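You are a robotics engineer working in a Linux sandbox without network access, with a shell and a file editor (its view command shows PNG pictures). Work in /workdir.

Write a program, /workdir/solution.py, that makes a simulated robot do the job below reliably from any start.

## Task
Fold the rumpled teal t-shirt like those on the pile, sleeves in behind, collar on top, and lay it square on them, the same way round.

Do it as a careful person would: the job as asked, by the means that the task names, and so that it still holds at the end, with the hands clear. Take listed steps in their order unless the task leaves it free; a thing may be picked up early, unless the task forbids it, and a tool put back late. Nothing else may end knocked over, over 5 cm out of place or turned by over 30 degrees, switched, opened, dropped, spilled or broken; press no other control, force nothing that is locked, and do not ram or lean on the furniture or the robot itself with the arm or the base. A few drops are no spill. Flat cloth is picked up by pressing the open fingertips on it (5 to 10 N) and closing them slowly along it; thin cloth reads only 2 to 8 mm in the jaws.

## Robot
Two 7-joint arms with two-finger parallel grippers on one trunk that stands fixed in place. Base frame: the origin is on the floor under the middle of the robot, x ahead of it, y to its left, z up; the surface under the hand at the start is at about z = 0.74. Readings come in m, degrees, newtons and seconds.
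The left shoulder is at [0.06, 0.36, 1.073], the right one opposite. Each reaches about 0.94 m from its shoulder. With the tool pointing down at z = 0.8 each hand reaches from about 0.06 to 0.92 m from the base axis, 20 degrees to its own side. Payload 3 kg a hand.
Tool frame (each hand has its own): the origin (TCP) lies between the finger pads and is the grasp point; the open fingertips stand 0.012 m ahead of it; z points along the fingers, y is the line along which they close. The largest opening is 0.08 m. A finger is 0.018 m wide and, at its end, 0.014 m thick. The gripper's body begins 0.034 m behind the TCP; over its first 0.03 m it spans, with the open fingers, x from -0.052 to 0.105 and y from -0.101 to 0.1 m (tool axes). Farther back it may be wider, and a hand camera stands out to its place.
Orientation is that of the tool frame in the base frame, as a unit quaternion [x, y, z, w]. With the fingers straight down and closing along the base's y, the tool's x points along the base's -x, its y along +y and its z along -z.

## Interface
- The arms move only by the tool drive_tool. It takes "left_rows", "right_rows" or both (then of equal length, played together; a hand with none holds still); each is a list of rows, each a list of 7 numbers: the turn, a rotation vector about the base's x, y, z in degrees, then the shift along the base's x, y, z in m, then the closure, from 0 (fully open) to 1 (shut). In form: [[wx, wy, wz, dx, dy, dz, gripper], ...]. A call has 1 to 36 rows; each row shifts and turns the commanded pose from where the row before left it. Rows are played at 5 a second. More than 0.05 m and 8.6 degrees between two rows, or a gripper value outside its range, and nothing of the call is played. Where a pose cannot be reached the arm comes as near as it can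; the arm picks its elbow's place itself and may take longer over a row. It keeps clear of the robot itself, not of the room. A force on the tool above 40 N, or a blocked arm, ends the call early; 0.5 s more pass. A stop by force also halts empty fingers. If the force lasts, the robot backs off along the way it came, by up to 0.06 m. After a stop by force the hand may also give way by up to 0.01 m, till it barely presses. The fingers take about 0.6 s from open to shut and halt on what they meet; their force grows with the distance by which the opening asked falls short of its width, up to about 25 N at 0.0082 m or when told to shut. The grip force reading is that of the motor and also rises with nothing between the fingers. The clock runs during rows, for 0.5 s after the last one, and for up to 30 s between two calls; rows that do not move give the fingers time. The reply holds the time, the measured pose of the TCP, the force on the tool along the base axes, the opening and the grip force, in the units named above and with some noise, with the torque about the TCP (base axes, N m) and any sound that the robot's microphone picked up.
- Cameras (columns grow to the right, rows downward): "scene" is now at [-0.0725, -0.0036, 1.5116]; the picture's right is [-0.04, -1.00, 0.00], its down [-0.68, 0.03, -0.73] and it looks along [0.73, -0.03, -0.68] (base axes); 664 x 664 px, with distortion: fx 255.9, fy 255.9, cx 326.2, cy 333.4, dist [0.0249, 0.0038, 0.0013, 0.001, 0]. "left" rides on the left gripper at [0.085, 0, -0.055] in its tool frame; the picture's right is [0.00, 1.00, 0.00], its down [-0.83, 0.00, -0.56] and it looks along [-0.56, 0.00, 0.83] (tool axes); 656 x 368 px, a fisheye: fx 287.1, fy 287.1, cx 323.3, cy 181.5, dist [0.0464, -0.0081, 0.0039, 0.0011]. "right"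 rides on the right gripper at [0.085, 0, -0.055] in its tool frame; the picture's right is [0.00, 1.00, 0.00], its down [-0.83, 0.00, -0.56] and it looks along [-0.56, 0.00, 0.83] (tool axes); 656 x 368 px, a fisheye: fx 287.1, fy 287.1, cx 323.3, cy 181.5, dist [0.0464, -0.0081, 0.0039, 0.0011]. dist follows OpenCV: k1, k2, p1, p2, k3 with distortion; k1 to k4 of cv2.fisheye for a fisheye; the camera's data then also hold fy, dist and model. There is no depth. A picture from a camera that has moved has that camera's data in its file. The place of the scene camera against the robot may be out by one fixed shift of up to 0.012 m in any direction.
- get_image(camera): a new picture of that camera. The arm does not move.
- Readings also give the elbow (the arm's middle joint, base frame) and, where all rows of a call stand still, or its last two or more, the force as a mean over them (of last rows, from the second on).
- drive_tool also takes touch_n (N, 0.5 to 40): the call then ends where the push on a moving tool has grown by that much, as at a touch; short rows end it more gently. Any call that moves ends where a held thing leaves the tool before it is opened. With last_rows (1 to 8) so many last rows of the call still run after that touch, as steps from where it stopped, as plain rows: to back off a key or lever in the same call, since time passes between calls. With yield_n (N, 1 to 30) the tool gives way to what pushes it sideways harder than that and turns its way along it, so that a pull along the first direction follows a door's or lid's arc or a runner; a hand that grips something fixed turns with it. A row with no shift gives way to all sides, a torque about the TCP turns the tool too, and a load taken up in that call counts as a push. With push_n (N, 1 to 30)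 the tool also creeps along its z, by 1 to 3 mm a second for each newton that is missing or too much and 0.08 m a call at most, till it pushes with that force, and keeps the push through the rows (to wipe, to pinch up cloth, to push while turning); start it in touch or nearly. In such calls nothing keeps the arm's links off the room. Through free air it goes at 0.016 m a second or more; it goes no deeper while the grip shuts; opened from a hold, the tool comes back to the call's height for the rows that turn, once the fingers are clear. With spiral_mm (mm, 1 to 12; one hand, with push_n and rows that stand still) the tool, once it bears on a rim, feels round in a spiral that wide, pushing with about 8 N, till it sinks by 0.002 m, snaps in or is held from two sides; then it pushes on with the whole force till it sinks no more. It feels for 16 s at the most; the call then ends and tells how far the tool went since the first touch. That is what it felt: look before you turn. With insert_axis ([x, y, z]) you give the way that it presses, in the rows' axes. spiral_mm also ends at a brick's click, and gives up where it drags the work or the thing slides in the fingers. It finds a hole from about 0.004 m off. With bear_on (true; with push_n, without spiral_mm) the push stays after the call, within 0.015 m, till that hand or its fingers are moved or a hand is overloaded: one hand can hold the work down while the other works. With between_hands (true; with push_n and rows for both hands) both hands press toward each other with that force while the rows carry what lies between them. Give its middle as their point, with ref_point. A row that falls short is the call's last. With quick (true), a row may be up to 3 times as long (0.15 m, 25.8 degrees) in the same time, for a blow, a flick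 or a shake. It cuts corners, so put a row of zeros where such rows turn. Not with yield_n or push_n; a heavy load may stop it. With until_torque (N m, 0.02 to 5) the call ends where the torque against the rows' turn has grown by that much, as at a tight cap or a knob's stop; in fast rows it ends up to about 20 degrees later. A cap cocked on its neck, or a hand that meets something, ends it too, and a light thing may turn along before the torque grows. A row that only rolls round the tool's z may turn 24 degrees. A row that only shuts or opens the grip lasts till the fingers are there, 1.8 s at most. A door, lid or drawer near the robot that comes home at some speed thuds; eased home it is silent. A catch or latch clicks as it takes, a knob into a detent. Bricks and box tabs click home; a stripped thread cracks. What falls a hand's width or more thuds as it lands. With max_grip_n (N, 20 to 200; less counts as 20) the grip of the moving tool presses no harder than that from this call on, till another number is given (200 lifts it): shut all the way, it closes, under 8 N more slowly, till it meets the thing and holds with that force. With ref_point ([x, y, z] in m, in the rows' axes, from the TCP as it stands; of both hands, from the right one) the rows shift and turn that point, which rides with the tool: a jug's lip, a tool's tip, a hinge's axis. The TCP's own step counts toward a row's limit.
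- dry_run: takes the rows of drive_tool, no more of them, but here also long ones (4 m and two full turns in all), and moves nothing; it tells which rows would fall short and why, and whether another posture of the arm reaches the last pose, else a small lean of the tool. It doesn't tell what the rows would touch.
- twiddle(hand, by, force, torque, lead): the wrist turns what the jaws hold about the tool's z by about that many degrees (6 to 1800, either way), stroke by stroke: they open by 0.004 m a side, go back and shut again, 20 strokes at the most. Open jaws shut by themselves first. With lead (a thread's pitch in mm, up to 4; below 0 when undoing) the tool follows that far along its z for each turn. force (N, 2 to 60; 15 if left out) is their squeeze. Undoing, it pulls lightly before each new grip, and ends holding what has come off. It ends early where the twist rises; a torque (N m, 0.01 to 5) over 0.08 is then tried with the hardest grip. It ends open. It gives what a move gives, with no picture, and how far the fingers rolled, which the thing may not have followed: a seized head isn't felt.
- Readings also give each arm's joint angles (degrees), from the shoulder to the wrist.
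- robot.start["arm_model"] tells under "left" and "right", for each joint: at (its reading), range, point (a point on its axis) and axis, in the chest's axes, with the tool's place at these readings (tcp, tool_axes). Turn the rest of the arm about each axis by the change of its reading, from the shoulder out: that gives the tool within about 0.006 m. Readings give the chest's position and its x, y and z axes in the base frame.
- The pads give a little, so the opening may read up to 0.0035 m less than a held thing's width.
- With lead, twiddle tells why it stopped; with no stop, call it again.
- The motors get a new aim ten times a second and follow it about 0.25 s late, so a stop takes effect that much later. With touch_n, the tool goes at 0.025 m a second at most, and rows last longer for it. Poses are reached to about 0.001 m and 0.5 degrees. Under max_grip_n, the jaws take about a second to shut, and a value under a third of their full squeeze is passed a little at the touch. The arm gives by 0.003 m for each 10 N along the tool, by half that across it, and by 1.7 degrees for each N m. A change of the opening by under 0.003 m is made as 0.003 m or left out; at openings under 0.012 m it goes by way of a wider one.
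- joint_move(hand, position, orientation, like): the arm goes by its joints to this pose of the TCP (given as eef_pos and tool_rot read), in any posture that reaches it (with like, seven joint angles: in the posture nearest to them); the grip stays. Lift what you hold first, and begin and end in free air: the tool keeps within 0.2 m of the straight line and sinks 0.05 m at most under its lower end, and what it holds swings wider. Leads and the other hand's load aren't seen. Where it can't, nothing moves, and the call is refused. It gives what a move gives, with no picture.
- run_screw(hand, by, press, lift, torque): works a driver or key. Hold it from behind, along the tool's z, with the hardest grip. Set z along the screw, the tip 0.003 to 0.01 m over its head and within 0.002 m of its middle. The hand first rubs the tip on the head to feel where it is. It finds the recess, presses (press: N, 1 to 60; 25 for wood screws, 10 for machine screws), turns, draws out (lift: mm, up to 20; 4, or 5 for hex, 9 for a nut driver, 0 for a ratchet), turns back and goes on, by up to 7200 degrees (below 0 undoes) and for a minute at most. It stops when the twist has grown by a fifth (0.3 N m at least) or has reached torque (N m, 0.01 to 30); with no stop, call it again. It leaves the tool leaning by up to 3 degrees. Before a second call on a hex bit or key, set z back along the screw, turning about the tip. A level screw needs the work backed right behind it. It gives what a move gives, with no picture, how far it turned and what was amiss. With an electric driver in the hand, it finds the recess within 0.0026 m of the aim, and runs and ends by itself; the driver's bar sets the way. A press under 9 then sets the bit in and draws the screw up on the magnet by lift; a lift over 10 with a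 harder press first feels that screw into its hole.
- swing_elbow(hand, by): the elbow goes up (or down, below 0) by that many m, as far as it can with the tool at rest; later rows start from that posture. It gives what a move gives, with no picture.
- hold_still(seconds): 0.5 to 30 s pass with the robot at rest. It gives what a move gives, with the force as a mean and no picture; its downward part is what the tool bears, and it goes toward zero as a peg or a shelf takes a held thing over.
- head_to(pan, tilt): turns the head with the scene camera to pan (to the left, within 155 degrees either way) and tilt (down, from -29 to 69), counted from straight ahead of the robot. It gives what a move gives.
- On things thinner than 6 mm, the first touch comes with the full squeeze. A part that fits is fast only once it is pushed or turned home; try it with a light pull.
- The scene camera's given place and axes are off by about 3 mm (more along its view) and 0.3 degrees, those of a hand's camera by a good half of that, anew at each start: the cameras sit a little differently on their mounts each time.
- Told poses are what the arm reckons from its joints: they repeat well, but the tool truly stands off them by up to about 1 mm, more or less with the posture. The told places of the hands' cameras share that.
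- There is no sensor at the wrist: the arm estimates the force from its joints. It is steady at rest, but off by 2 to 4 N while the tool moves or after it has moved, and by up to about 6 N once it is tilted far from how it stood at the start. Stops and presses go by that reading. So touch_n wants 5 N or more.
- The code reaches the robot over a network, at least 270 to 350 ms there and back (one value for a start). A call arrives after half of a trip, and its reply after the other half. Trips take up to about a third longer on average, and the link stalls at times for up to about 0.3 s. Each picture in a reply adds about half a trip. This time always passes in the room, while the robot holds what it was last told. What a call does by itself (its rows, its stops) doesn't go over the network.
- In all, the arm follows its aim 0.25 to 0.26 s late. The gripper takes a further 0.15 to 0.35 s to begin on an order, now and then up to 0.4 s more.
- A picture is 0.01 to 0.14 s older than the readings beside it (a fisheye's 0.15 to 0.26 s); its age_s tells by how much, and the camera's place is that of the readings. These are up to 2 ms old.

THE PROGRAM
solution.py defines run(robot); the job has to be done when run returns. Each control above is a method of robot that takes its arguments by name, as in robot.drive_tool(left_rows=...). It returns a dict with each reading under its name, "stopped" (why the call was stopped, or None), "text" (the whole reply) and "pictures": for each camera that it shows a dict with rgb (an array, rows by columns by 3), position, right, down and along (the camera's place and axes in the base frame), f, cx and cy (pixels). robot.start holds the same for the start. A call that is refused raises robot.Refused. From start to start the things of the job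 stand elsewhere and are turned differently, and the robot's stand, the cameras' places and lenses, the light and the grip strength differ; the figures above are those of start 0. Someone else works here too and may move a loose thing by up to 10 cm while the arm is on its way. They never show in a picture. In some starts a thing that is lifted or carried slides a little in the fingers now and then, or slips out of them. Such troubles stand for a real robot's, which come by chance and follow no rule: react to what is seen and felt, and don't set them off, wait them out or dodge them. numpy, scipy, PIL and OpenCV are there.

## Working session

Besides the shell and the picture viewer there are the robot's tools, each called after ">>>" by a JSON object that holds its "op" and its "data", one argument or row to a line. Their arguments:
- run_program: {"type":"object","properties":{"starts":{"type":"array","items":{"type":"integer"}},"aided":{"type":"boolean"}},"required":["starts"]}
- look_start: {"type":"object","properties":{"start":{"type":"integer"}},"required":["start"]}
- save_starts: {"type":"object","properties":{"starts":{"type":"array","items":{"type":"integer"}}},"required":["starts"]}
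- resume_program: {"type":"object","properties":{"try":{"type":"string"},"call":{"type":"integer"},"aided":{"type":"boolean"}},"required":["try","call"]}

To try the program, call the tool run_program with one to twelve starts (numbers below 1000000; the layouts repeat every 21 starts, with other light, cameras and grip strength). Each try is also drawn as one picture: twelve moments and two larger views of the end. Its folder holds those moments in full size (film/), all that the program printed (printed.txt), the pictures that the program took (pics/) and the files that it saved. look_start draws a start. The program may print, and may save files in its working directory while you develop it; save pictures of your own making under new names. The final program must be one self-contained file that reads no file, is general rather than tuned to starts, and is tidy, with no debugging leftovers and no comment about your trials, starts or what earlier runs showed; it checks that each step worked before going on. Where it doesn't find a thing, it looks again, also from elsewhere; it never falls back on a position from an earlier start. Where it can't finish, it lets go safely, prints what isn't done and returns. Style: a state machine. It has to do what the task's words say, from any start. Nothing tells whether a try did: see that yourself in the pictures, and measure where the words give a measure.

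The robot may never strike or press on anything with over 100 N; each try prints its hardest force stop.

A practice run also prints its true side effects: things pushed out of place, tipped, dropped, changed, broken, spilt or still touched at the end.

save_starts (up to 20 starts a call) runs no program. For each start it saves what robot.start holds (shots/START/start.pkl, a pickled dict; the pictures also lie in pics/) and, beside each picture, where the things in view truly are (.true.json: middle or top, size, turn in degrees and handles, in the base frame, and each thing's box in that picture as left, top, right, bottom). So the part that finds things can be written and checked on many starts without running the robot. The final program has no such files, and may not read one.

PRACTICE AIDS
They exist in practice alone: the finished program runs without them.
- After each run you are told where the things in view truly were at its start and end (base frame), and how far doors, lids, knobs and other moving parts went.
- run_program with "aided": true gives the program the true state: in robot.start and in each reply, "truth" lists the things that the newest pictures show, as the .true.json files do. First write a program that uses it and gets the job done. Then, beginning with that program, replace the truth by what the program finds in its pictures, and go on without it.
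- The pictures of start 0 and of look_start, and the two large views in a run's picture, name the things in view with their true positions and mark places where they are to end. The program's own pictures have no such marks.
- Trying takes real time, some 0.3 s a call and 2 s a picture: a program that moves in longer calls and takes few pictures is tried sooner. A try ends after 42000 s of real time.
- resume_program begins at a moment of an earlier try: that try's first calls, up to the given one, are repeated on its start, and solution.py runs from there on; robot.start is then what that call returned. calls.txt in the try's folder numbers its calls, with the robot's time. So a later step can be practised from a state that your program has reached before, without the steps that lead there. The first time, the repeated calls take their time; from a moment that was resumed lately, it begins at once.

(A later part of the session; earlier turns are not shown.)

View /workdir/dev/o.png

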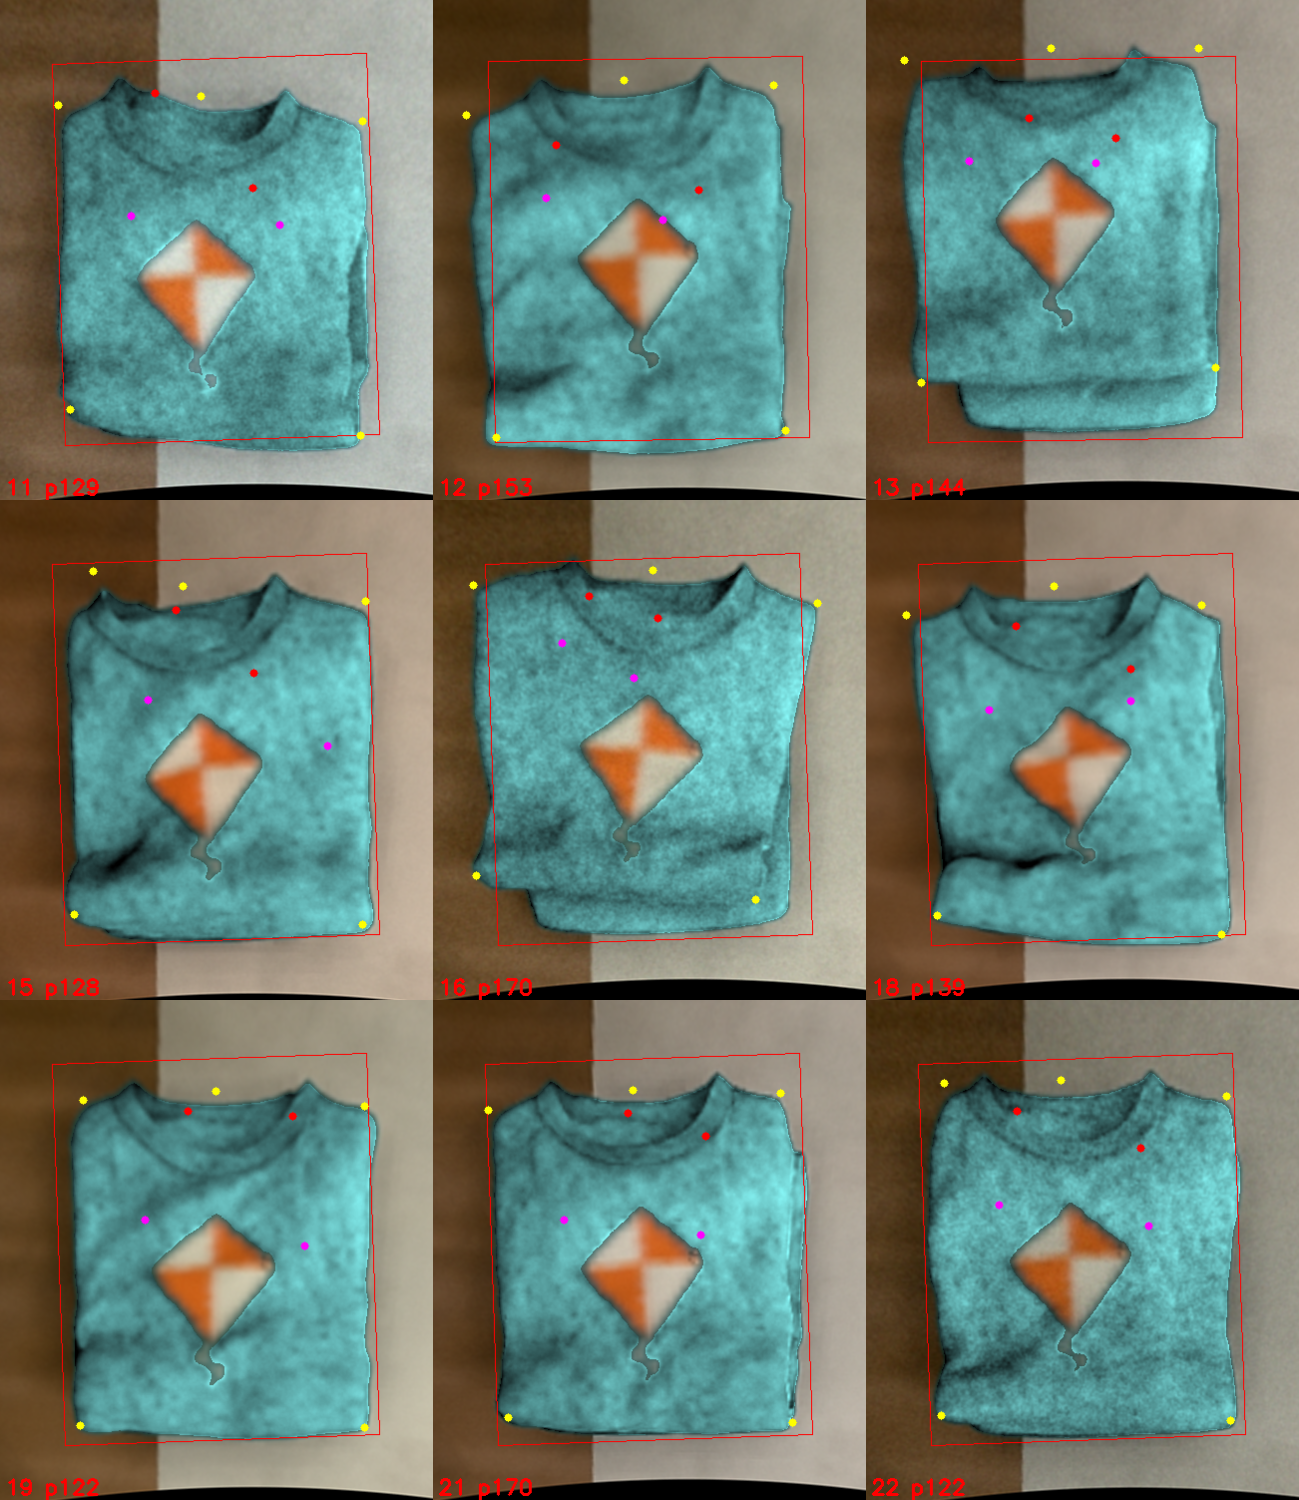

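```bash
cd /workdir/dev; sed -n 1,400p src/d_job.py
```

```text
# ---------------------------------------------------------------- the job

CUFF_HOLD = np.array([0.233, 0.122])
HEM_HOLD = np.array([0.142, 0.420])
PRINT_BELOW_COLLAR = 0.11
LONG_HOLD = 0.42
HANG_SPAN = 0.295
ROUGH_SLOPE = 40
ROUGH_DRIFT = 0.06
ROUGH_INSET = 0.014
PINCH_TILTS = (0, 10, 19, -14, -27)
TIP_OPENING = 0.04
SIDE_OPENING = 0.035
PACKET_OPENING = 0.072
PACKET_THICKNESS = 0.005

# How far a crease forms short of the middle of the way that the held edge travels.
SLEEVE_CREASE_LOSS = {'left': 0.002, 'right': 0.014}
HEM_CREASE_LOSS = 0.012
NEAR_CREASE_LOSS = 0.019
HALF_CREASE_LOSS = 0.03

# A folded shirt grows a little as it hangs, and its hem has to stay hidden behind the front.
WIDTH_GROWTH = 0.005
LENGTH_GROWTH = 0.007
HEM_NARROWER = 0.008
FOLD_SPRING = 0.02

HALF_ARCH = 0.15
PACKET_LEAN = 0
PACKET_DRAG = 0.005
PILE_HOME = 0.028

# For a push on each edge of the pile: its bearing and the hand's yaw against the pile's axis, the lean along the
# push, the height at which the fingertips meet the lowest shirt squarely, and how hard the pile has to be steered.
PILE_EDGES = {'left': (-90, -90, -10, TOUCH_Z + 0.004, 0.9), 'right': (90, -90, 26, TOUCH_Z + 0.002, 1.2),
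              'foot': (0, 0, 20, TOUCH_Z + 0.003, 1.0)}

PATIENCE = 600
TIME_LIMIT = 1000
MOST_SETBACKS = 12


def arch(start, end, z_start, z_end, height):
    """Places (xy, z) over which a held edge is turned from start to end."""
    return [(start + share * (end - start), z_start + share * (z_end - z_start) + rise * height)
            for share, rise in ((0.15, 0.5), (0.5, 1.0), (0.8, 0.5), (1.0, 0.0))]


def s_bend(start, goal, straight, steering):
    """Places (xy, bearing) along which two fingers steer a thing that only slides straight ahead of them.

    It sets out and arrives along the bearing straight. The fingers start off centre, which helps it to turn."""
    forward, sideways = (goal - start) @ unit(straight), (goal - start) @ left_of(unit(straight))
    sideways = np.clip(sideways, -0.35 * forward, 0.35 * forward)
    way = forward * unit(straight) + sideways * left_of(unit(straight))
    slant = steering * bearing([forward, sideways]) * min(forward / 0.25, 1)
    shares = np.linspace(0, 1, int(forward / 0.05) + 3)
    bearings = straight + slant * np.interp(shares, [0, 0.3, 0.7, 1], [0, 1, 1, 0])
    steps = unit((bearings[1:] + bearings[:-1]) / 2) * length(way) * shares[1]
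    places = start + np.cumsum([[0, 0], *steps + (way - steps.sum(0)) * shares[1]], 0)
    levers = 0.0012 * slant * (1 - shares)
    return list(zip(places + levers[:, None] * unit(bearings - 90), bearings))


def raised(poses, height):
    return {hand: changed(p, up=height) for hand, p in poses.items()}


def apart(poses, height):
    """Higher, upright poses in which both hands can turn freely: the one that is across goes back toward its side."""
    middle = (poses['left'][1] + poses['right'][1]) / 2
    return {hand: reaching(hand, p[XY] + [0, SIDE[hand] * (0.18 if SIDE[hand] * middle < 0 else 0.06)], p[Z] + height,
                           p[YAW], opening=p[OPENING]) for hand, p in poses.items() if hand in HANDS}


def on_fold(middle, z, facing, span, ahead=0, opening=0.0, dodge=0):
    """Both hands on an edge that runs across the bearing it faces. They lean toward each other, the nearer more.

    With dodge, the nearer hand also leans out of the way of the other arm."""
    poses = {}
    for hand in HANDS:
        outward = SIDE[hand] * left_of(unit(facing))
        lean = (ahead - dodge * (outward[0] < -0.7)) * unit(facing) - (20 - 10 * outward[0]) * outward
        poses[hand] = reaching(hand, middle + span / 2 * outward, z, facing - 90 * SIDE[hand], lean, opening)
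    return poses


class Job:
    """A state machine: each state is a method that returns the next one."""

    def __init__(self, robot):
        self.robot, self.arms = robot, Arms(robot)
        self.near = self.right = None
        self.home = self.pile = self.pile_top = self.pile_print = None
        self.pushed = False
        self.shirt = self.box = self.mark = self.side = self.crease = None
        self.sides = []
        self.stage = 'loose'
        self.lead = self.span = self.sleeve_hand = self.rough = self.collar_way = None
        self.drawn = False
        self.trailed = self.passes = self.misses = self.lays = self.returns = self.setbacks = 0
        self.lay_error = np.zeros(2)
        self.ending, self.undone = False, []

    def run(self):
        state = self.survey
        while state:
            self.note('state', state.__name__)
            try:
                state = state()
            except (Interrupted, self.robot.Refused) as why:
                print(f'Setback: {why}')
                self.note('interrupted', why)
                state = self.recover
        print('Not done: ' + '; '.join(self.undone) + '.' if self.undone else 'The shirt lies folded on the pile.')

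    def note(self, *words):
        pass

    # ---- places

    @property
    def left(self):
        """The left end of the free part of the mat."""
        return self.pile.corners()[:, 1].min()

    @property
    def middle(self):
        return (self.left + self.right) / 2

    @property
    def width(self):
        """The width to which the shirt is folded."""
        return self.home.width - WIDTH_GROWTH

    @property
    def parking(self):
        """Where the fold of the finished shirt waits while the pile is fetched."""
        return np.array([self.near + 0.02, max(self.right + 0.13, -0.15)])

    @property
    def dock(self):
        """Where both hands reach the pile, and a push on its side can bring it."""
        y = self.parking[1] + 0.3
        return np.array([max(self.near + 0.1, 0.665, self.home.centre[0] - 0.32 * (self.home.centre[1] - y)), y])

    def resting(self, hand):
        y = self.home.centre[1] - 0.155 if hand == 'left' else -0.34
        return pose((self.near - 0.02, y), 1.0, -SIDE[hand] * 50, opening=WIDE_OPEN)

    def aside(self):
        """A pose of the right hand that hides nothing on the mat."""
        return changed(self.resting('right'), (-0.08, -0.18))

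    def looking(self, y):
        return pose((self.near + 0.11, y), 1.1, 0, (-8, 0), WIDE_OPEN)

    def on_mat(self, point, inward):
        """A point to pinch, moved into the cloth until there is table under it."""
        for _ in range(10):
            if point[0] > self.near - 0.004 and point[1] > self.right + 0.004:
                break
            point = point + 0.005 * inward
        return point

    def clear_of_pile(self, p):
        body = p[:3] + rotation(p).apply([[x, y, -0.034] for x, y in ((0.105, 0), (0, 0.1), (0, -0.1))])
        return not ((self.pile.overhang(body[:, XY]) < 0.003) & (body[:, Z] < self.pile_top + 0.006)).any()

    def above_pile(self, p):
        while not self.clear_of_pile(p):
            p = changed(p, up=0.004)
        return p

    # ---- looking

    def picture(self, camera):
        return self.robot.get_image(camera=camera)['pictures'][camera]

    def free_cloth(self, picture, z):
        """The largest piece of cloth beside the pile, or None."""
        view = TopView(picture, z)
        top = self.pile_top + 0.02 * (self.stage == 'laid')
        free = ~view.shadow(self.pile.corners(0.012), top) & (GRID[..., 1] > self.right - 0.03)
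        return next(iter(view.cloths(free)), None)

    def look_at_pile(self, centre):
        look = {'left': pose(centre - [0.01, 0.03], 1.05, 0, (-8, 0), WIDE_OPEN)}
        self.arms.travel(look | ({'right': self.resting('right')} if self.home else {}), {})
        return self.picture('left')

    def take_pile(self, box, picture):
        """Takes an oblong for the pile if it shows a print. A pile that someone else has moved has a new home."""
        mark = TopView(picture, self.pile_top - 0.01).print_near(box.centre, 0.1)
        if mark is not None:
            if not self.home or (not self.pushed and length(box.centre - self.pile.centre) > 0.02):
                self.home = box
            self.pile, self.pile_print = box, mark
            self.note('pile', box.centre, bearing(box.axis), box.widths, box.length, 'print', mark, self.pile_top)
        return mark is not None

    def locate_pile(self, place):
        """Measures the pile anew, looking from where it should be and then from above itself."""
        for _ in range(3):
            picture = self.look_at_pile(place)
            view = TopView(picture, self.pile_top + (0.004 if self.stage == 'laid' else -0.018))
            boxes = [squared_up(cloth, self.home.axis) for cloth in view.cloths() if 0.025 < cloth.area < 0.06]
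            box = max((box for box in boxes if box.fill > 0.8), key=lambda box: box.centre[1], default=None)
            if box and length(box.centre - place) < 0.07 and self.take_pile(box, picture):
                return
            place = box.centre if box else (place + self.dock) / 2
        raise Interrupted('the pile is not in view')

    def within(self, *misses):
        """Whether each (miss, limit) holds. The limits widen once there is no time for another attempt."""
        slack = 2 if self.arms.reading['time'] > PATIENCE else 1
        return all(np.abs(miss).max() < slack * limit for miss, limit in misses)

    def one_side_is_folded(self):
        """Whether the near half lies flat, back up, and the far side's crease runs straight beside the neck."""
        for side in self.sides:
            if side.frame.out[0] > -0.8 or self.shirt.shows_print:
                continue
            misfit, frame = WHOLE_SIDE.refit(self.shirt, side.frame)
            out, down = frame.to_shirt(self.shirt.points).T
            line, wavy = edge_line(down, out, 0.05, 0.39, -1)
            at_collar, at_hem = -np.polyval(line, [0.05, 0.39]) - self.width / 2
            self.note('one side', 'misfit', misfit, 'crease', at_collar, at_hem, 'wavy', wavy, 'hem', frame.to_shirt(side.hem), 'cuff', frame.to_shirt(side.cuff), 'origin', frame.origin, bearing(frame.down))
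            if self.within((misfit, 0.008), (at_collar, 0.022), (at_hem - at_collar, 0.029), (wavy, 0.02),
                           (frame.to_shirt(side.hem)[1] - HEM[1], 0.028)):
                ends = frame.to_table([[np.polyval(line, v), v] for v in (0.0, HEM[1])])
                along = towards(*ends)
                self.side = side
                self.crease = Frame(ends[0], along, left_of(along) * np.sign(left_of(along) @ frame.out))
                return True
        return False

    def measure_shirt(self, axis):
        self.box = box = Oblong(self.shirt, axis)
        self.note('box', 'foot', box.foot, bearing(box.axis), 'widths', box.widths, 'length', box.length, 'wavy', box.wavy, 'skew', box.skew, 'fill', box.fill, 'notch', box.notch)
        return box

    def strip_is_neat(self):
        box = self.measure_shirt(np.array([0, self.collar_way]))
        return self.within((box.widths - self.width, 0.028), (box.length - HEM[1], 0.03), (box.wavy, 0.016))

    def packet_is_neat(self):
        box = self.measure_shirt(self.box.axis)
        return self.within((box.widths - self.width, 0.035), (box.length + LENGTH_GROWTH - self.home.length, 0.028),
                           (box.wavy, 0.018))

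    def front_is_neat(self):
        """Whether the shirt is of the pile's size, with straight edges, its print in the middle and its hem hidden."""
        box = self.measure_shirt(self.home.axis)
        mark = self.shirt.view.print_near(box.centre, 0.06)
        if mark is None:
            return False
        self.mark = along, across = box.local(mark)
        self.note('mark', self.mark)
        return self.within((box.widths - self.home.widths, 0.022), (box.length - self.home.length - 0.002, 0.019),
                           (box.wavy, 0.013), (box.skew, 12), (across, 0.018),
                           (box.length / 2 - along - PRINT_BELOW_COLLAR, 0.018))

    # ---- handling

    def pinch_options(self, hand, point, pleat, opening, tilts=PINCH_TILTS):
        """(cost, pose) of the ways to pinch at a point, with the pleat running along a bearing."""
        ahead = heading(hand, point)
        options = []
        for yaw in wrap(pleat) + np.arange(-390, 391, 15):
            if -190 < SIDE[hand] * (yaw - ahead) < 100:
                for tilt in tilts:
                    p = pose(point, TOUCH_Z, yaw, tilt * unit(yaw), opening)
                    if stretch(hand, p) < FULL_STRETCH and self.clear_of_pile(p):
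                        askew = abs(wrap(2 * (yaw - pleat))) / 2
                        options.append((askew + 0.25 * abs(yaw - ahead + 40 * SIDE[hand]) + 0.3 * abs(tilt), p))
        return sorted(options, key=lambda option: option[0])

    def pair_options(self, targets):
        """(cost, poses) of the ways in which both hands pinch their (point, pleat), the cheapest first."""
        left, right = (self.pinch_options(hand, *targets[hand], SIDE_OPENING)[:30] for hand in HANDS)
        options = []
        for left_cost, left_pose in left:
            for right_cost, right_pose in right:
                poses = {'left': left_pose, 'right': right_pose}
                gap = clearance(poses)
                if gap > 0.14:
                    options.append((left_cost + right_cost + 600 * max(0, 0.22 - gap), poses))
        return sorted(options, key=lambda option: option[0])

    def side_targets(self, side):
        """Where to pinch the sleeve and the hem of one side, and how the pleats shall run."""
        down = towards(side.frame.to_table(ARMPIT), side.hem)
        hem_inset = ROUGH_INSET + 0.012 * self.misses if self.is_rough(side) else 0.02 + 0.005 * self.misses
        corners = ((side.cuff, 0.018 + 0.004 * self.misses, -side.frame.out),
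                   (side.hem, hem_inset, self.shirt.inward(side.hem)))
        return [(self.on_mat(corner + inset * inward, inward), bearing(down)) for corner, inset, inward in corners]

    def is_rough(self, side):
        """Whether the hem's corner of a side lies doubled, so that the shirt cannot come out smooth from it."""
        return self.stage == 'spread' or not side.whole

    def get_ready(self, poses, onward=(), before=()):
        """Sets the elbows for a pinch and what follows it, and tells whether all of that is in reach."""
        legs = [*before, raised(poses, 0.07), poses, *onward]
        self.arms.arrange_elbows(*legs)
        return self.arms.can_reach(*legs)

    def approach(self, poses, onward):
        """The legs that bring both hands safely before a pinch and what follows it; None if out of reach."""
        for detour in ([], [{hand: self.resting(hand) for hand in HANDS}]):
            before = [*detour, apart(poses, 0.12)]
            if self.get_ready(poses, onward, before):
                return before
        return None

    def grab(self, poses, height=0.022, before=(), least=THINNEST):
        """Brings the hands over the poses and pinches there. From then on the shirt counts as loose."""
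        self.arms.move(*before, raised(poses, height + 0.05), raised(poses, height))
        if not self.arms.pinch(list(poses), min(p[Z] for p in poses.values()), least):
            self.misses += 1
            self.arms.move(*self.arms.releasing({hand: self.arms.aim[hand] for hand in poses}))
            raise Interrupted('the fingers missed the cloth')
        self.stage, self.misses = 'loose', 0

    def carry(self, facing, floor, foot, axis, level, stage):
        """Lifts the folded shirt by the ends of its fold from the height floor, and lays it front up on level.

        Its front faces the bearing facing once it hangs. Tells whether that was in reach."""
        box, opening = self.box, min(PACKET_OPENING + 0.01 * self.misses, WIDE_OPEN)
        inset = opening / 2 - 0.006
        hold, end = box.foot + inset * box.axis, foot + (inset + FOLD_SPRING) * axis
        span, drop = max(box.widths[0] - 0.036, 0.125), box.length - 0.015
        goal = facing + wrap(bearing(axis) - facing)
        high = max(floor, level) + drop + 0.025
        over = hold + 0.06 * box.axis
        turn = [on_fold(over, high, step, span)
                for step in np.linspace(facing, goal, int(abs(goal - facing) / 25) + 2)[1:]]
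        for drag in PACKET_DRAG - np.arange(4) * 0.01:
            first = on_fold(end + (drop + drag) * axis, level + drop + 0.025, goal, span, PACKET_LEAN)
            if all(stretch(hand, p) < FULL_STRETCH - 0.006 for hand, p in first.items()):
                break
        turn += [first | {'step': 0.03}]
        last = on_fold(end, level + 0.03, goal, span, PACKET_LEAN)
        lay = [{'rows': 2}, on_fold(end + 0.03 * axis, level + 0.04, goal, span, PACKET_LEAN) | {'step': 0.03},
               last | {'step': 0.015}]
        for dodge in (0, 6, 11):
            grip = on_fold(hold, floor + 0.015, facing, span, opening=opening, dodge=dodge)
            lift = [on_fold(hold, floor + 0.045, facing, span, dodge=dodge) | {'step': 0.015},
                    on_fold(over, high, facing, span) | {'step': 0.035}]
            self.note('carry', dodge, grip['left'], grip['right'], turn[-1]['left'], turn[-1]['right'], 'foot', foot)
            before = self.approach(grip, lift + turn + lay)
            if before:
                break
        else:
            return False
        self.grab(grip, 0.035, before, PACKET_THICKNESS)
        self.stage = stage
        self.arms.move(*lift)
        self.note('lifted')
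        self.arms.move(*turn)
        self.note('over')
        release = self.arms.releasing(last, shift=-0.01 * axis)
        self.arms.move(*lay, *release, apart(release[-1], 0.05))
        return True

    def push_pile(self, edge, goal):
        """Slides the pile toward a place with the open fingers of the left hand against one edge, and measures it."""
        inward, yaw, lean, low, steering = PILE_EDGES[edge]
        depth = (self.home.length if edge == 'foot' else self.home.width) / 2 + 0.012
        course = s_bend(self.pile.centre, goal, bearing(self.home.axis) + inward, steering)

        def beside(centre, ahead, back, z, step):
            ahead -= self.home.flare * inward / 90
            xy = centre - (depth + back) * unit(ahead)
            options = [pose(xy - [nearer, 0], z, ahead - inward + yaw, lean * unit(ahead), WIDE_OPEN)
                       for nearer in np.arange(0, 0.04, 0.002)]
            return {'left': min(options, key=lambda p: max(stretch('left', p), FULL_STRETCH - 0.005)), 'step': step}

        first, last = course[0], course[-1]
        room = 0.016 + 0.1 * abs(self.pile.axis @ self.home.across)
        legs = [beside(*first, room, 0.86, 0.04), beside(*first, room, low, 0.025), beside(*first, -0.006, low, 0.006),
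                *(beside(*place, 0, low, 0.018) for place in course[1:]),
                beside(*last, 0.02, low, 0.01), beside(*last, 0.02, 0.87, 0.04)]
        self.note('push', edge, first, last, max(stretch('left', leg['left']) for leg in legs))
        self.arms.travel(beside(*first, -0.13 if edge == 'left' else room, 0.89, 0.049)
                         | {'right': self.resting('right')})
        self.arms.arrange_elbows(*legs, tight=edge == 'left')
        self.pushed, self.pile_print = True, None
        self.arms.move(*legs)
        self.locate_pile(last[0])

    def conclude(self, shortfall=None):
        """The state with which the work is wound up."""
        self.ending = True
        if shortfall:
            self.undone.append(shortfall)
        return self.return_pile if self.pushed else self.finish
```

```bash
cd /workdir/dev; sed -n 401,800p src/d_job.py; cat src/z_dev.py; cat laid.py
```

```text
    # ---- states

    def survey(self):
        """Finds the pile, the shirt and the edges of the mat."""
        for x, y in ((0.64, 0.08), (0.6, 0.18), (0.6, -0.05)):
            self.arms.travel({'left': pose((x, y), 1.1, 0, (-8, 0), WIDE_OPEN),
                              'right': pose((0.5, -0.35), 1.02, 50, opening=WIDE_OPEN)}, {})
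            overview = self.picture('left')
            cloths = [cloth for cloth in TopView(overview, TABLE_Z + 0.02).cloths() if cloth.area > 0.02]
            stack = find_stack(cloths)
            if stack is None or len(cloths) < 2:
                continue
            edges = find_mat(TopView(overview, TABLE_Z), next(cloth for cloth in cloths if cloth is not stack))
            if edges is None:
                continue
            self.near, self.right = edges
            self.arms.elbow_limit['left'] = stack.centre[1] - 0.055
            close = self.look_at_pile(stack.centre)
            height = print_height([overview, close], stack.centre)
            if height is None:
                continue
            self.pile_top = height + 0.01
            stack = find_stack([cloth for cloth in TopView(close, self.pile_top - 0.018).cloths()
                                if length(cloth.centre - stack.centre) < 0.15])
            if stack and self.take_pile(as_folded_shirt(stack), close):
                self.note('mat', edges)
                return self.inspect
        return self.conclude('the shirt and its pile were not found')

    def inspect(self):
        """Looks at the shirt from above with the hands out of the way, and checks that the pile is where it was."""
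        if self.stage == 'laid':
            return self.check_lay
        if self.pile_print is None:
            self.locate_pile(self.pile.centre)
        z = TABLE_Z + {'strip': 0.008, 'packet': 0.012, 'turned': 0.008}.get(self.stage, 0.005)
        right = self.aside() if self.stage in ('strip', 'packet') else self.resting('right')
        looks = [('left', {'left': self.looking(max(self.middle, 0.0)), 'right': right}),
                 ('right', {'left': self.resting('left'), 'right': self.looking(self.parking[1])})]
        for hand, poses in looks[::-1] if self.stage == 'turned' else looks:
            self.arms.travel(poses, {})
            picture = self.picture(hand)
            if hand == 'left' and TopView(picture, self.pile_top - 0.01).print_near(self.pile_print, 0.015) is None:
                self.locate_pile(self.pile.centre)
                continue
            self.shirt = self.free_cloth(picture, z)
            if self.shirt:
                return self.choose
        raise Interrupted('the shirt is not in view')

    def choose(self):
        """Goes on with the next step if the last one came out well, else opens the shirt out again."""
        if self.arms.reading['time'] > TIME_LIMIT:
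            return self.conclude('the shirt could not be folded in time')
        if self.misses > 2:
            self.stage = 'loose'
        self.note('stage', self.stage, 'area', self.shirt.area, 'print', self.shirt.shows_print)
        if self.stage == 'turned' and self.front_is_neat():
            return self.lay_on_pile if abs(self.pile.centre[1] - self.dock[1]) < 0.04 else self.fetch_pile
        if self.pushed:
            self.stage = 'loose'
            return self.return_pile
        if self.stage == 'packet' and self.packet_is_neat():
            return self.turn_over
        if self.stage == 'strip' and self.strip_is_neat():
            return self.fold_in_half
        self.sides = find_sides(self.shirt)
        if not self.sides and self.stage == 'spread':
            self.sides = side_of_triangle(self.shirt)
        self.note('sides', [(s.cuff, s.hem, s.whole) for s in self.sides])
        if self.stage == 'one side' and self.one_side_is_folded():
            return self.fold_near_side
        return self.take_side if self.sides and self.passes < 7 and self.misses < 3 else self.take_tip

    def take_tip(self):
        """Picks the shirt up by the part that sticks out most, with the right hand if that reaches it."""
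        outline = self.shirt.outline
        tips = outline[np.argsort(-np.linalg.norm(outline - self.shirt.centre, axis=1))[::15]]
        for tip in tips[min(self.misses, len(tips) - 1):]:
            inward = self.shirt.inward(tip)
            point = self.on_mat(tip + 0.018 * inward, inward)
            for hand in ('right', 'left'):
                for _, p in self.pinch_options(hand, point, bearing(inward), 0.05)[:2]:
                    before = [{'left': self.resting('left'), 'right': changed(p, up=0.22)}] if hand == 'right' else []
                    if self.get_ready({hand: p}, before=before):
                        self.grab({hand: p}, 0.035, before)
                        self.lead, self.trailed, self.passes = hand, 0, 0
                        self.drawn = hand == 'left' and not self.drawn
                        return self.draw_nearer if self.drawn else self.trail
        return self.conclude('the shirt is out of reach')

    def draw_nearer(self):
        """Draws the held tip to where the right hand reaches it."""
        aim = self.arms.aim['left']
        end = {'left': reaching('left', np.array([self.near + 0.19, self.middle - 0.13]), 0.775, aim[YAW])}
        self.arms.move({'left': changed(aim, up=0.04)}, raised(end, 0.03), end, *self.arms.releasing(end))
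        return self.inspect

    def trail(self):
        """Hangs the shirt from one hand, trails it over the mat and takes its far tip with the other."""
        lead, free, aim = self.lead, OTHER[self.lead], self.arms.aim
        side, yaw = SIDE[lead], -SIDE[lead] * 60
        start = np.array([self.near + 0.06, self.middle - 0.19 * side])
        end = np.array([min(self.near + 0.3, 0.85), self.middle + 0.26 * side])
        look = {free: self.looking(self.middle - 0.12 * side)}
        release = self.arms.releasing({free: aim[free]}) if aim[free][Z] < 0.9 else [{}]
        self.arms.move(*release[:-1], release[-1] | {lead: changed(aim[lead], up=0.09), 'step': 0.04})
        legs = [{lead: changed(aim[lead], up=0.1), free: self.resting(free)},
                {lead: reaching(lead, start, 1.25, yaw), free: changed(self.resting(free), (-0.08, 0))},
                {lead: reaching(lead, start + 0.75 * (end - start), 0.84, yaw)},
                {lead: reaching(lead, end, 0.8, yaw), free: self.resting(free)}, look, {}]
        self.arms.travel(*legs)
        self.trailed += 1
        for _ in range(3):
            shirt = self.free_cloth(self.picture(free), TABLE_Z + 0.005)
            if shirt is None:
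                break
            tip = shirt.farthest_from(end)
            inward = shirt.inward(tip)
            point = self.on_mat(tip + 0.016 * inward, inward)
            options = [p for _, p in self.pinch_options(free, point, bearing(inward), TIP_OPENING)
                       if clearance({lead: aim[lead], free: p}) > 0.2]
            self.note('length', length(point - end))
            poses = next(({free: p} for p in options[:4] if self.get_ready({free: p})), None)
            if poses is None:
                break
            self.arms.move(raised(poses, 0.072), raised(poses, 0.022))
            if self.arms.pinch([free]):
                self.lead, self.span = free, length(point - end)
                return self.spread if self.span > LONG_HOLD or self.trailed >= 4 else self.trail
            self.arms.move(*self.arms.releasing({free: aim[free]}), look, {})
        return self.recover

    def spread(self):
        """Stretches the shirt between both hands and draws it over the table's edge onto the mat."""
        y, gap, far = max(0.02, self.right + 0.27), self.near - 0.08, min(self.near + 0.305, 0.832)

        def both(x, z, span, yaw):
            return {hand: reaching(hand, (x, y + SIDE[hand] * span / 2), z, -SIDE[hand] * yaw) for hand in HANDS}

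        self.arms.move(raised(self.arms.aim, 0.1))
        legs = [both(gap + 0.16, 1.12, self.span - 0.02, 70), both(gap, 1.14, self.span - 0.02, 70)]
        self.arms.arrange_elbows(*legs, both(gap, 0.8, self.span + 0.04, 70), both(far, 0.785, self.span + 0.04, 40))
        self.arms.move(*legs)
        self.arms.play(self.arms.plan([both(gap, 1.14, self.span + 0.08, 70) | {'step': 0.005}]), touch_n=5)
        span = self.arms.aim['left'][1] - self.arms.aim['right'][1] - 0.01
        self.note('span', self.span, span)
        slack = both(far, 0.772, span - 0.03, 40)
        self.arms.move(both(gap - 0.04, 0.85, span, 70), both(self.near - 0.02, 0.79, span, 70),
                       both(self.near + 0.2, 0.785, span, 60), both(far, 0.785, span, 40), slack,
                       *self.arms.releasing(slack))
        self.stage = 'spread'
        return self.inspect

    def take_side(self):
        """Pinches a sleeve and the hem's corner below it."""
        options = []
        for side in self.sides:
            cuff, hem = self.side_targets(side)
            for hand in HANDS:
                crossed = -300 * SIDE[hand] * (cuff[0][1] - hem[0][1])
                for cost, poses in self.pair_options({hand: cuff, OTHER[hand]: hem})[:40]:
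                    camera_inside = unit(poses[OTHER[hand]][YAW]) @ (hem[0] - cuff[0]) > 0
                    options.append((cost + crossed + 30 * camera_inside, hand, self.is_rough(side), poses))
        for cost, self.sleeve_hand, self.rough, poses in sorted(options, key=lambda option: option[0])[:12]:
            self.note('try', cost, self.sleeve_hand, self.rough, poses['left'], poses['right'], clearance(poses))
            if self.get_ready(poses):
                self.grab(poses)
                self.passes += 1
                return self.fold_far_side
        return self.take_tip

    def fold_far_side(self):
        """Draws the shirt flat onto the mat by one side, and turns that side over.

        A doubled hem hangs lowest at first, so that it drops open."""
        aim, sleeve, hem = self.arms.aim, self.sleeve_hand, OTHER[self.sleeve_hand]
        yaws = {}
        for hand in HANDS:
            twist = aim[hand][YAW] - bearing(aim[OTHER[hand]][XY] - aim[hand][XY])
            yaws[hand] = -SIDE[hand] * (90 if abs(wrap(twist)) < 120 else -70)
        y = max(0.02, self.right + 0.29) if sleeve == 'right' else 0.02
        gap, centre = self.near - 0.1, max(self.near + 0.225, 0.76)
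        crease = centre + self.width / 2 + SLEEVE_CREASE_LOSS[sleeve]
        hem_crease = centre + self.width / 2 + HEM_CREASE_LOSS - HEM_NARROWER
        lead = CUFF_HOLD[0] - HEM_HOLD[0]
        level = min(HANG_SPAN, length(aim[sleeve][XY] - aim[hem][XY]) - 0.005) if self.rough else HANG_SPAN
        hanging, dip = 0.93 * np.hypot(level, lead) * unit(ROUGH_SLOPE) if self.rough else (level, lead)
        drift = ROUGH_DRIFT * self.rough * SIDE[hem]

        def both(hem_x, hem_z, sleeve_x, sleeve_z, lean=0, span=level, shift=0.0):
            return {hand: reaching(hand, (x, y + shift + SIDE[hand] * span / 2), z, yaws[hand], (lean, 0))
                    for hand, x, z in ((hem, hem_x, hem_z), (sleeve, sleeve_x, sleeve_z))}

        hang = [both(self.near + 0.05, 1.22 - dip, self.near + 0.05, 1.22, span=hanging, shift=drift / 2),
                both(gap, 1.26 - dip, gap, 1.26, span=hanging, shift=drift)]
        draw = [both(gap - 0.02, 0.86, gap - 0.02, 0.86 + (dip + lead) / 2, span=(hanging + level) / 2, shift=drift),
                both(self.near - 0.01, 0.8, self.near + 0.075, 0.85, shift=drift),
                both(centre + 0.01, 0.8, centre + 0.09, 0.84),
                both(centre + 0.115, 0.82, centre + 0.12, 0.945) | {'step': 0.035}]
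        self.arms.move(raised(aim, 0.08))
        self.arms.arrange_elbows(*hang, *draw)
        self.arms.move(*hang)
        self.note('hang')
        self.arms.move(*draw)
        seen = self.free_cloth(self.picture('scene'), TABLE_Z + 0.005)
        face_up = seen is not None and seen.shows_print
        self.note('face up', face_up, 'yaws', yaws, 'sleeve', sleeve)
        end = both(2 * hem_crease - centre - HEM_HOLD[0], 0.768, 2 * crease - centre - CUFF_HOLD[0], 0.768, 14)
        self.arms.move(both(hem_crease - 0.006, 0.8, crease - 0.015, 0.875, 14) | {'step': 0.03},
                       end | {'step': 0.03}, *self.arms.releasing(end, shift=(-0.01, 0)))
        self.stage = 'loose' if face_up or self.rough else 'one side'
        return self.inspect

    def fold_near_side(self):
        """Draws the shirt to the near edge of the mat and turns its near side over."""
        self.collar_way = way = -np.sign(self.crease.down[1])
        sleeve = 'left' if way > 0 else 'right'
        targets = dict(zip((sleeve, OTHER[sleeve]), self.side_targets(self.side)))
        hem_y = min(-0.13, self.left - 0.04 - HEM[1]) if way > 0 else max(0.2, self.right + 0.03 + HEM[1])
        far_x = max(self.near - 0.006, 0.545) + self.width
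        goal = Frame(np.array([far_x, hem_y + way * HEM[1]]), np.array([0, -way]), np.array([-1, 0]))
        places = {}
        for hand, (point, _) in targets.items():
            held = self.crease.to_shirt(point)
            flap = held[0] - self.width - NEAR_CREASE_LOSS + (0 if hand == sleeve else 2 * HEM_NARROWER)
            start, end = goal.to_table(held), goal.to_table(held - [2 * flap, 0])
            places[hand] = [(point - [0.008, 0], 0.763), (start, 0.765)] + arch(start, end, 0.76, 0.772, 0.85 * flap)
            self.note(hand, 'held', held, 'flap', flap)
        for _, poses in self.pair_options(targets)[:8]:
            legs = [{hand: self.above_pile(reaching(hand, *places[hand][i], poses[hand][YAW])) for hand in HANDS}
                    | {'step': step} for i, step in enumerate((0.01, 0.035, 0.04, 0.04, 0.04, 0.04))]
            self.note('try', poses['left'], poses['right'], clearance(poses))
            if self.get_ready(poses, legs):
                self.grab(poses)
                self.arms.move(*legs, *self.arms.releasing({hand: legs[-1][hand] for hand in HANDS}, shift=(0.01, 0)))
                self.stage = 'strip'
                return self.inspect
        return self.take_side

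    def fold_in_half(self):
        """Carries both corners of the hem over to the collar, first drawing the strip back to make room."""
        box, facing = self.box, bearing(self.box.axis)
        span, deeper = max(box.widths[0] - 0.036, 0.125), 0.005 * self.misses
        hold = box.foot + (SIDE_OPENING / 2 - 0.004 + deeper) * box.axis
        travel = 2 * (box.length - self.home.length + LENGTH_GROWTH - HALF_CREASE_LOSS - deeper)
        start = hold - max(travel - 0.11 - abs(hold[1]), 0.01) * box.axis
        grip = on_fold(hold, TOUCH_Z, facing, span, opening=SIDE_OPENING)
        places = [(hold, 0.785), (start, 0.795)] + arch(start, start + travel * box.axis, 0.775, 0.79, HALF_ARCH)
        steps = (0.015, 0.02, 0.025, 0.04, 0.04, 0.03)
        for dodge in (10, 16, 22):
            poses = [on_fold(xy, z, facing, span, dodge=share * dodge)
                     for (xy, z), share in zip(places, (0, 0, 0, 0.4, 1, 1))]
            poses = [{hand: self.above_pile(p) for hand, p in pair.items()} for pair in poses]
            legs = [pair | {'step': step} for pair, step in zip(poses, steps)]
            legs += self.arms.releasing(poses[-1], shift=0.01 * box.axis)
            legs += [apart(legs[-1], 0.06)]
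            self.note('half', dodge, grip['left'], grip['right'], 'start', start, 'travel', travel, poses[-1]['left'], poses[-1]['right'])
            before = self.approach(grip, legs)
            if before:
                self.grab(grip, 0.03, before)
                self.arms.move(*legs)
                self.stage = 'packet'
                return self.inspect
        return self.take_tip

    def turn_over(self):
        """Lays the folded shirt down front up, the same way round as the pile, on the right of the mat."""
        if self.carry(bearing(-self.box.axis), TABLE_Z, self.parking, self.home.axis, TABLE_Z, 'turned'):
            return self.inspect
        return self.take_tip

    def fetch_pile(self):
        """Slides the pile to where both hands reach it."""
        self.locate_pile(self.pile.centre)
        self.push_pile('left', self.dock)
        if abs(self.pile.centre[1] - self.dock[1]) >= 0.04:
            raise Interrupted('the pile did not follow the hand')
        self.lays, self.returns, self.lay_error = 0, 0, np.zeros(2)
        return self.inspect

    def lay_on_pile(self):
        """Lays the folded shirt on the pile, from the mat or once more from the pile itself."""
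        pile = self.pile
        foot = pile.foot + (pile.length - self.box.length) / 2 * pile.axis - self.lay_error
        floor = self.pile_top - 0.01 if self.stage == 'laid' else TABLE_Z
        self.lays += 1
        if not self.carry(bearing(self.box.axis), floor, foot, pile.axis, self.pile_top, 'laid'):
            self.misses += 1
            raise Interrupted('the pile is out of reach')
        return self.check_lay

    def check_lay(self):
        """Makes sure that the shirt lies on top of the pile and flush with its edges.

        Shirt and pile share one silhouette, so it is the print that tells where the shirt itself lies."""
        pile = self.pile
        close = self.look_at_pile(pile.centre)
        self.arms.travel({'right': self.looking(self.parking[1] - 0.04)}, {})
        overview = self.picture('right')
        height = print_height([overview, close], pile.centre)
        mark = None if height is None else TopView(close, height).print_near(pile.centre, 0.1)
        cloths = TopView(close, self.pile_top + 0.012).cloths()
        self.note('height', height)
        if mark is not None and cloths and -0.004 < height - self.pile_top < 0.06:
            both = min(cloths, key=lambda cloth: length(cloth.centre - pile.centre))
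            overhang = max(pile.overhang(both.outline).max(), 0)
            error = mark - self.mark @ [pile.axis, pile.across] - pile.centre
            self.note('lay', 'overhang', overhang, 'error', error, 'ext', pile.local(both.outline).min(0), pile.local(both.outline).max(0))
            if overhang < 0.016 and np.abs(error).max() < 0.017:
                return self.conclude()
            if overhang < 0.06 and length(error) < 0.05 and self.lays < 3:
                self.box.put(pile.centre + error, pile.axis)
                self.lay_error += 0.7 * error
                return self.lay_on_pile
            if self.arms.reading['time'] > PATIENCE:
                return self.conclude('the shirt lies on the pile, but not flush with its edges')
        self.shirt = self.free_cloth(overview, TABLE_Z + 0.02)
        return self.clear_pile

    def clear_pile(self):
        """Lifts a shirt that has not come to lie neatly on the pile, so that it is folded anew."""
        grips = [{'left': pose(self.pile.centre, self.pile_top + 0.005, -40, opening=PACKET_OPENING)}]
        if self.shirt:
            point = self.shirt.points[np.argmax(self.shirt.depth(self.shirt.points))]
            hands = HANDS if point[1] > 0 else HANDS[::-1]
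            grips[:0] = [{hand: p} for hand in hands for _, p in self.pinch_options(hand, point, 0, 0.05)[:1]]
        (hand, p), = grips[0].items()
        self.arms.travel({other: self.resting(other) for other in HANDS})
        self.arms.arrange_elbows(grips[0])
        self.grab(grips[0], 0.06)
        self.arms.move({hand: reaching(hand, p[XY], 1.2, p[YAW])})
        return self.recover

    def return_pile(self):
        """Slides the pile back to where it stood."""
        if self.pile_print is None:
            self.locate_pile(self.pile.centre)
        way = self.home.centre - self.pile.centre
        ahead, leftward = -self.home.local(self.pile.centre)
        if max(ahead, leftward) > PILE_HOME and self.returns < 5:
            self.returns += 1
            self.push_pile('foot' if ahead > leftward else 'right', self.home.centre)
            return self.return_pile
        self.note('returned', way, bearing(self.pile.axis) - bearing(self.home.axis))
        if length(way) > 0.045:
            self.undone.append('the pile is not back in its place')
        self.pushed = False
        return self.finish if self.ending else self.inspect

    def recover(self):
        """Puts down over the mat whatever is held, opens the hands and goes on from a new look."""
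        self.setbacks += 1
        if self.setbacks > MOST_SETBACKS + 4:
            self.undone.append('the arms could not be brought to rest')
            return None
        arms = self.arms
        holding = arms.holding()
        if any(arms.aim[hand][0] < self.near + 0.1 or arms.aim[hand][Z] > 0.85 for hand in holding):
            place = np.array([self.near + 0.22, self.parking[1] if self.pushed else self.middle])
            shift = place - np.mean([arms.aim[hand][XY] for hand in holding], 0)
            places = {hand: arms.aim[hand][XY] + shift for hand in holding}
            for z in (1.0, 0.82):
                arms.play(arms.plan([{hand: reaching(hand, places[hand], z, arms.aim[hand][YAW]) if hand in holding
                                      else self.resting(hand) for hand in HANDS}]))
        low = {hand: arms.aim[hand] for hand in HANDS if arms.aim[hand][Z] < 0.9 or arms.holds(hand)}
        if low:
            arms.play(arms.plan(arms.releasing(low)))
        if clearance(arms.aim) < 0.2:
            arms.play(arms.plan([apart(arms.aim, 0.05)]))
        if self.pushed and self.setbacks > MOST_SETBACKS + 2:
            self.pushed = False
            return self.conclude('the pile is not back in its place')
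        if self.ending:
            return self.conclude()
        if self.setbacks > MOST_SETBACKS:
            return self.conclude('the shirt is not folded and on the pile after many setbacks')
        return self.inspect if self.pile else self.survey

    def finish(self):
        """Takes the open hands clear of the table."""
        if self.home:
            self.arms.travel({hand: self.resting(hand) for hand in HANDS})
        return None


def run(robot):
    Job(robot).run()


# ======================= dev hooks
import json, time, traceback
LOG = open('log.txt', 'w')
def fmt(x):
    if isinstance(x, (float, np.floating)): return '%.4g' % x
    if isinstance(x, np.ndarray): return str(np.round(x, 3).tolist()).replace(' ', '')
    if isinstance(x, (list, tuple)): return '(' + ' '.join(map(fmt, x)) + ')'
    return str(x)
def log(*a): print(*map(fmt, a), file=LOG, flush=True)
class Proxy:
    def __init__(s, r):
        s.r = r; s.start = r.start; s.Refused = r.Refused; s.n = 0; s.t0 = time.time(); s.tag = ''; s.last = r.start
    def __getattr__(s, name):
        def call(**kw):
            R = getattr(s.r, name)(**kw); s.n += 1
            if name == 'get_image':
                t = R.get('truth') or []; t = t['things'] if isinstance(t, dict) else t
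                c = kw['camera']; p = R['pictures'][c]; nm = 'p%03d_%s_%s' % (s.n, s.tag, c)
                cv2.imwrite(nm + '.png', np.ascontiguousarray(p['rgb'][..., ::-1]))
                json.dump({**{k: (v.tolist() if hasattr(v, 'tolist') else v) for k, v in p.items() if k != 'rgb'},
                           'truth': [o for o in t if 'shirt' in o['name']], 'hands': {h: list(map(float, s.last[h + '_eef_pos'])) for h in HANDS}}, open(nm + '.json', 'w'))
                log('   c%d pic %s' % (s.n, nm), [o['lies_open'] for o in t if 'lies_open' in o])
            elif name == 'dry_run':
                if 'every row is in reach' not in R['text']: log('dry c%d' % s.n, R['text'][:220])
            elif 'time' in R:
                s.last = R
                log('   c%d t=%.1f r=%.0f' % (s.n, R['time'], time.time() - s.t0), ' '.join('%s%s F%s w%.1f' % (h[0], fmt(np.array(R[h + '_eef_pos'])), fmt(np.round(R[h + '_ft_force']).astype(int)), 1000 * R[h + '_grip_width']) for h in HANDS), 'q', ' '.join(fmt(np.round(R[h + '_joint angles']).astype(int)[[2, 4, 5, 6]]) for h in HANDS), 'ey %.2f' % R['left_elbow'][1], name[:5] if name != 'drive_tool' else '',
                    'TOUCH' if 'changed by as much' in (R['stopped'] or '') else (R['stopped'] or '')[:200], R['text'].split('time:')[0][:250].replace('\n', ' ') if 'short' in R['text'] else '')
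            return R
        return call
class DevJob(Job):
    def note(s, *w):
        log(*w)
        if w[0] == 'state': s.robot.tag = w[1] if w[1] != 'inspect' else s.stage.replace(' ', '')
        if w[0] in PICS:
            s.robot.tag = w[0]
            for c in PICS[w[0]]: s.picture(c)
    def within(s, *m):
        log('within', super().within(*m), [round(float(np.abs(a).max() / b), 2) for a, b in m])
        if s.stage == 'strip' and TEST.pop('strip', 0): log('FORCED restart'); return False
        return super().within(*[(a, b * (SLACK if s.stage != 'one side' else 1)) for a, b in m])
    def fetch_pile(s):
        nxt = super().fetch_pile(); s.lay_error += TEST.pop('lay', 0); return nxt
    def conclude(s, shortfall=None):
        if s.stage == 'laid' and TEST.pop('clear', 0): log('FORCED clear'); s.shirt = None; return s.clear_pile
        return super().conclude(shortfall)
    def choose(s):
        t = s.arms.reading['time']; nxt = super().choose()
        if nxt and nxt.__name__ in ('take_tip', 'take_side', 'fold_near_side') and t > LOOSE_LIMIT: log('CAP'); print('CAP'); return None
        return nxt
LOOSE_LIMIT = 400; SLACK = 2.0; TEST = {}; PICS = {}
def run(robot):
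    vary(lane(robot))
    try: DevJob(Proxy(robot)).run()
    except Exception: log(traceback.format_exc()); print('CRASH')
import sys,glob,re
from cam import *
# laid.py run lanes cols size [pattern]: laid shirt from above, with the pile's true outline (red) and the shirt's true points
run=sys.argv[1]; lanes=sys.argv[2].split(','); cols=int(sys.argv[3]); size=int(sys.argv[4]); pat=sys.argv[5] if len(sys.argv)>5 else 'check_lay_left'
ims=[]
for k in lanes:
    for f in sorted(glob.glob(f'/workdir/runs/{run}_start{k}/p[0-9]*.png')):
        n=os.path.basename(f)[:-4]
        if not re.search(pat,n): continue
        c=load(f); s=0.0006
        P=max((o for o in c['truth'] if 'folded' in o['name']),key=lambda o:o['centre'][2]); px,py=P['centre'][:2]
        x1,y1=px+0.15,py+0.13
        im=ortho(c,0.797,px-0.15,x1,py-0.13,y1,s).astype(np.float32)
        r,g,b=np.moveaxis(im,-1,0); m=(r<0.7*np.minimum(g,b)-4); v=(g+b)/2; med=np.median(v[m]); t=np.clip(150+(v/med-1)*300,0,255); im[m]=np.stack([t*0.55,t,t],-1)[m]
        im=np.ascontiguousarray(np.clip(im,0,255).astype(np.uint8)); px_=lambda p:(int((y1-p[1])/s),int((x1-p[0])/s))
        a=np.radians(P['yaw']+90); u=np.array([np.cos(a),np.sin(a)]); w=np.array([-u[1],u[0]])
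        cv2.polylines(im,[np.array([px_(np.array([px,py])+i*0.1145*u+j*0.0945*w) for i,j in((1,1),(1,-1),(-1,-1),(-1,1))])],True,(255,0,0),1)
        for o in c['truth']:
            if 'lies_open' in o:
                for i,p in enumerate(o['own_corners']): cv2.circle(im,px_(p),4,(255,0,0) if i<2 else (255,0,255),-1)
                for p in o['corners']+[o['neck']]: cv2.circle(im,px_(p),4,(255,255,0),-1)
                L=lambda p:np.round([(np.array(p[:2])-[px,py])@u,(np.array(p[:2])-[px,py])@w],3).tolist()
                print(k,'corners',[L(p) for p in o['corners']],'neck',L(o['neck']),'hem',[L(p) for p in o['own_corners'][:2]],'top',o['top_z'])
        cv2.putText(im,f'{k} {n[:4]}',(5,im.shape[0]-6),0,0.7,(255,0,0),2); ims.append(im)
save('/workdir/dev/o.png',tile(ims,cols,size)); print(len(ims))
```

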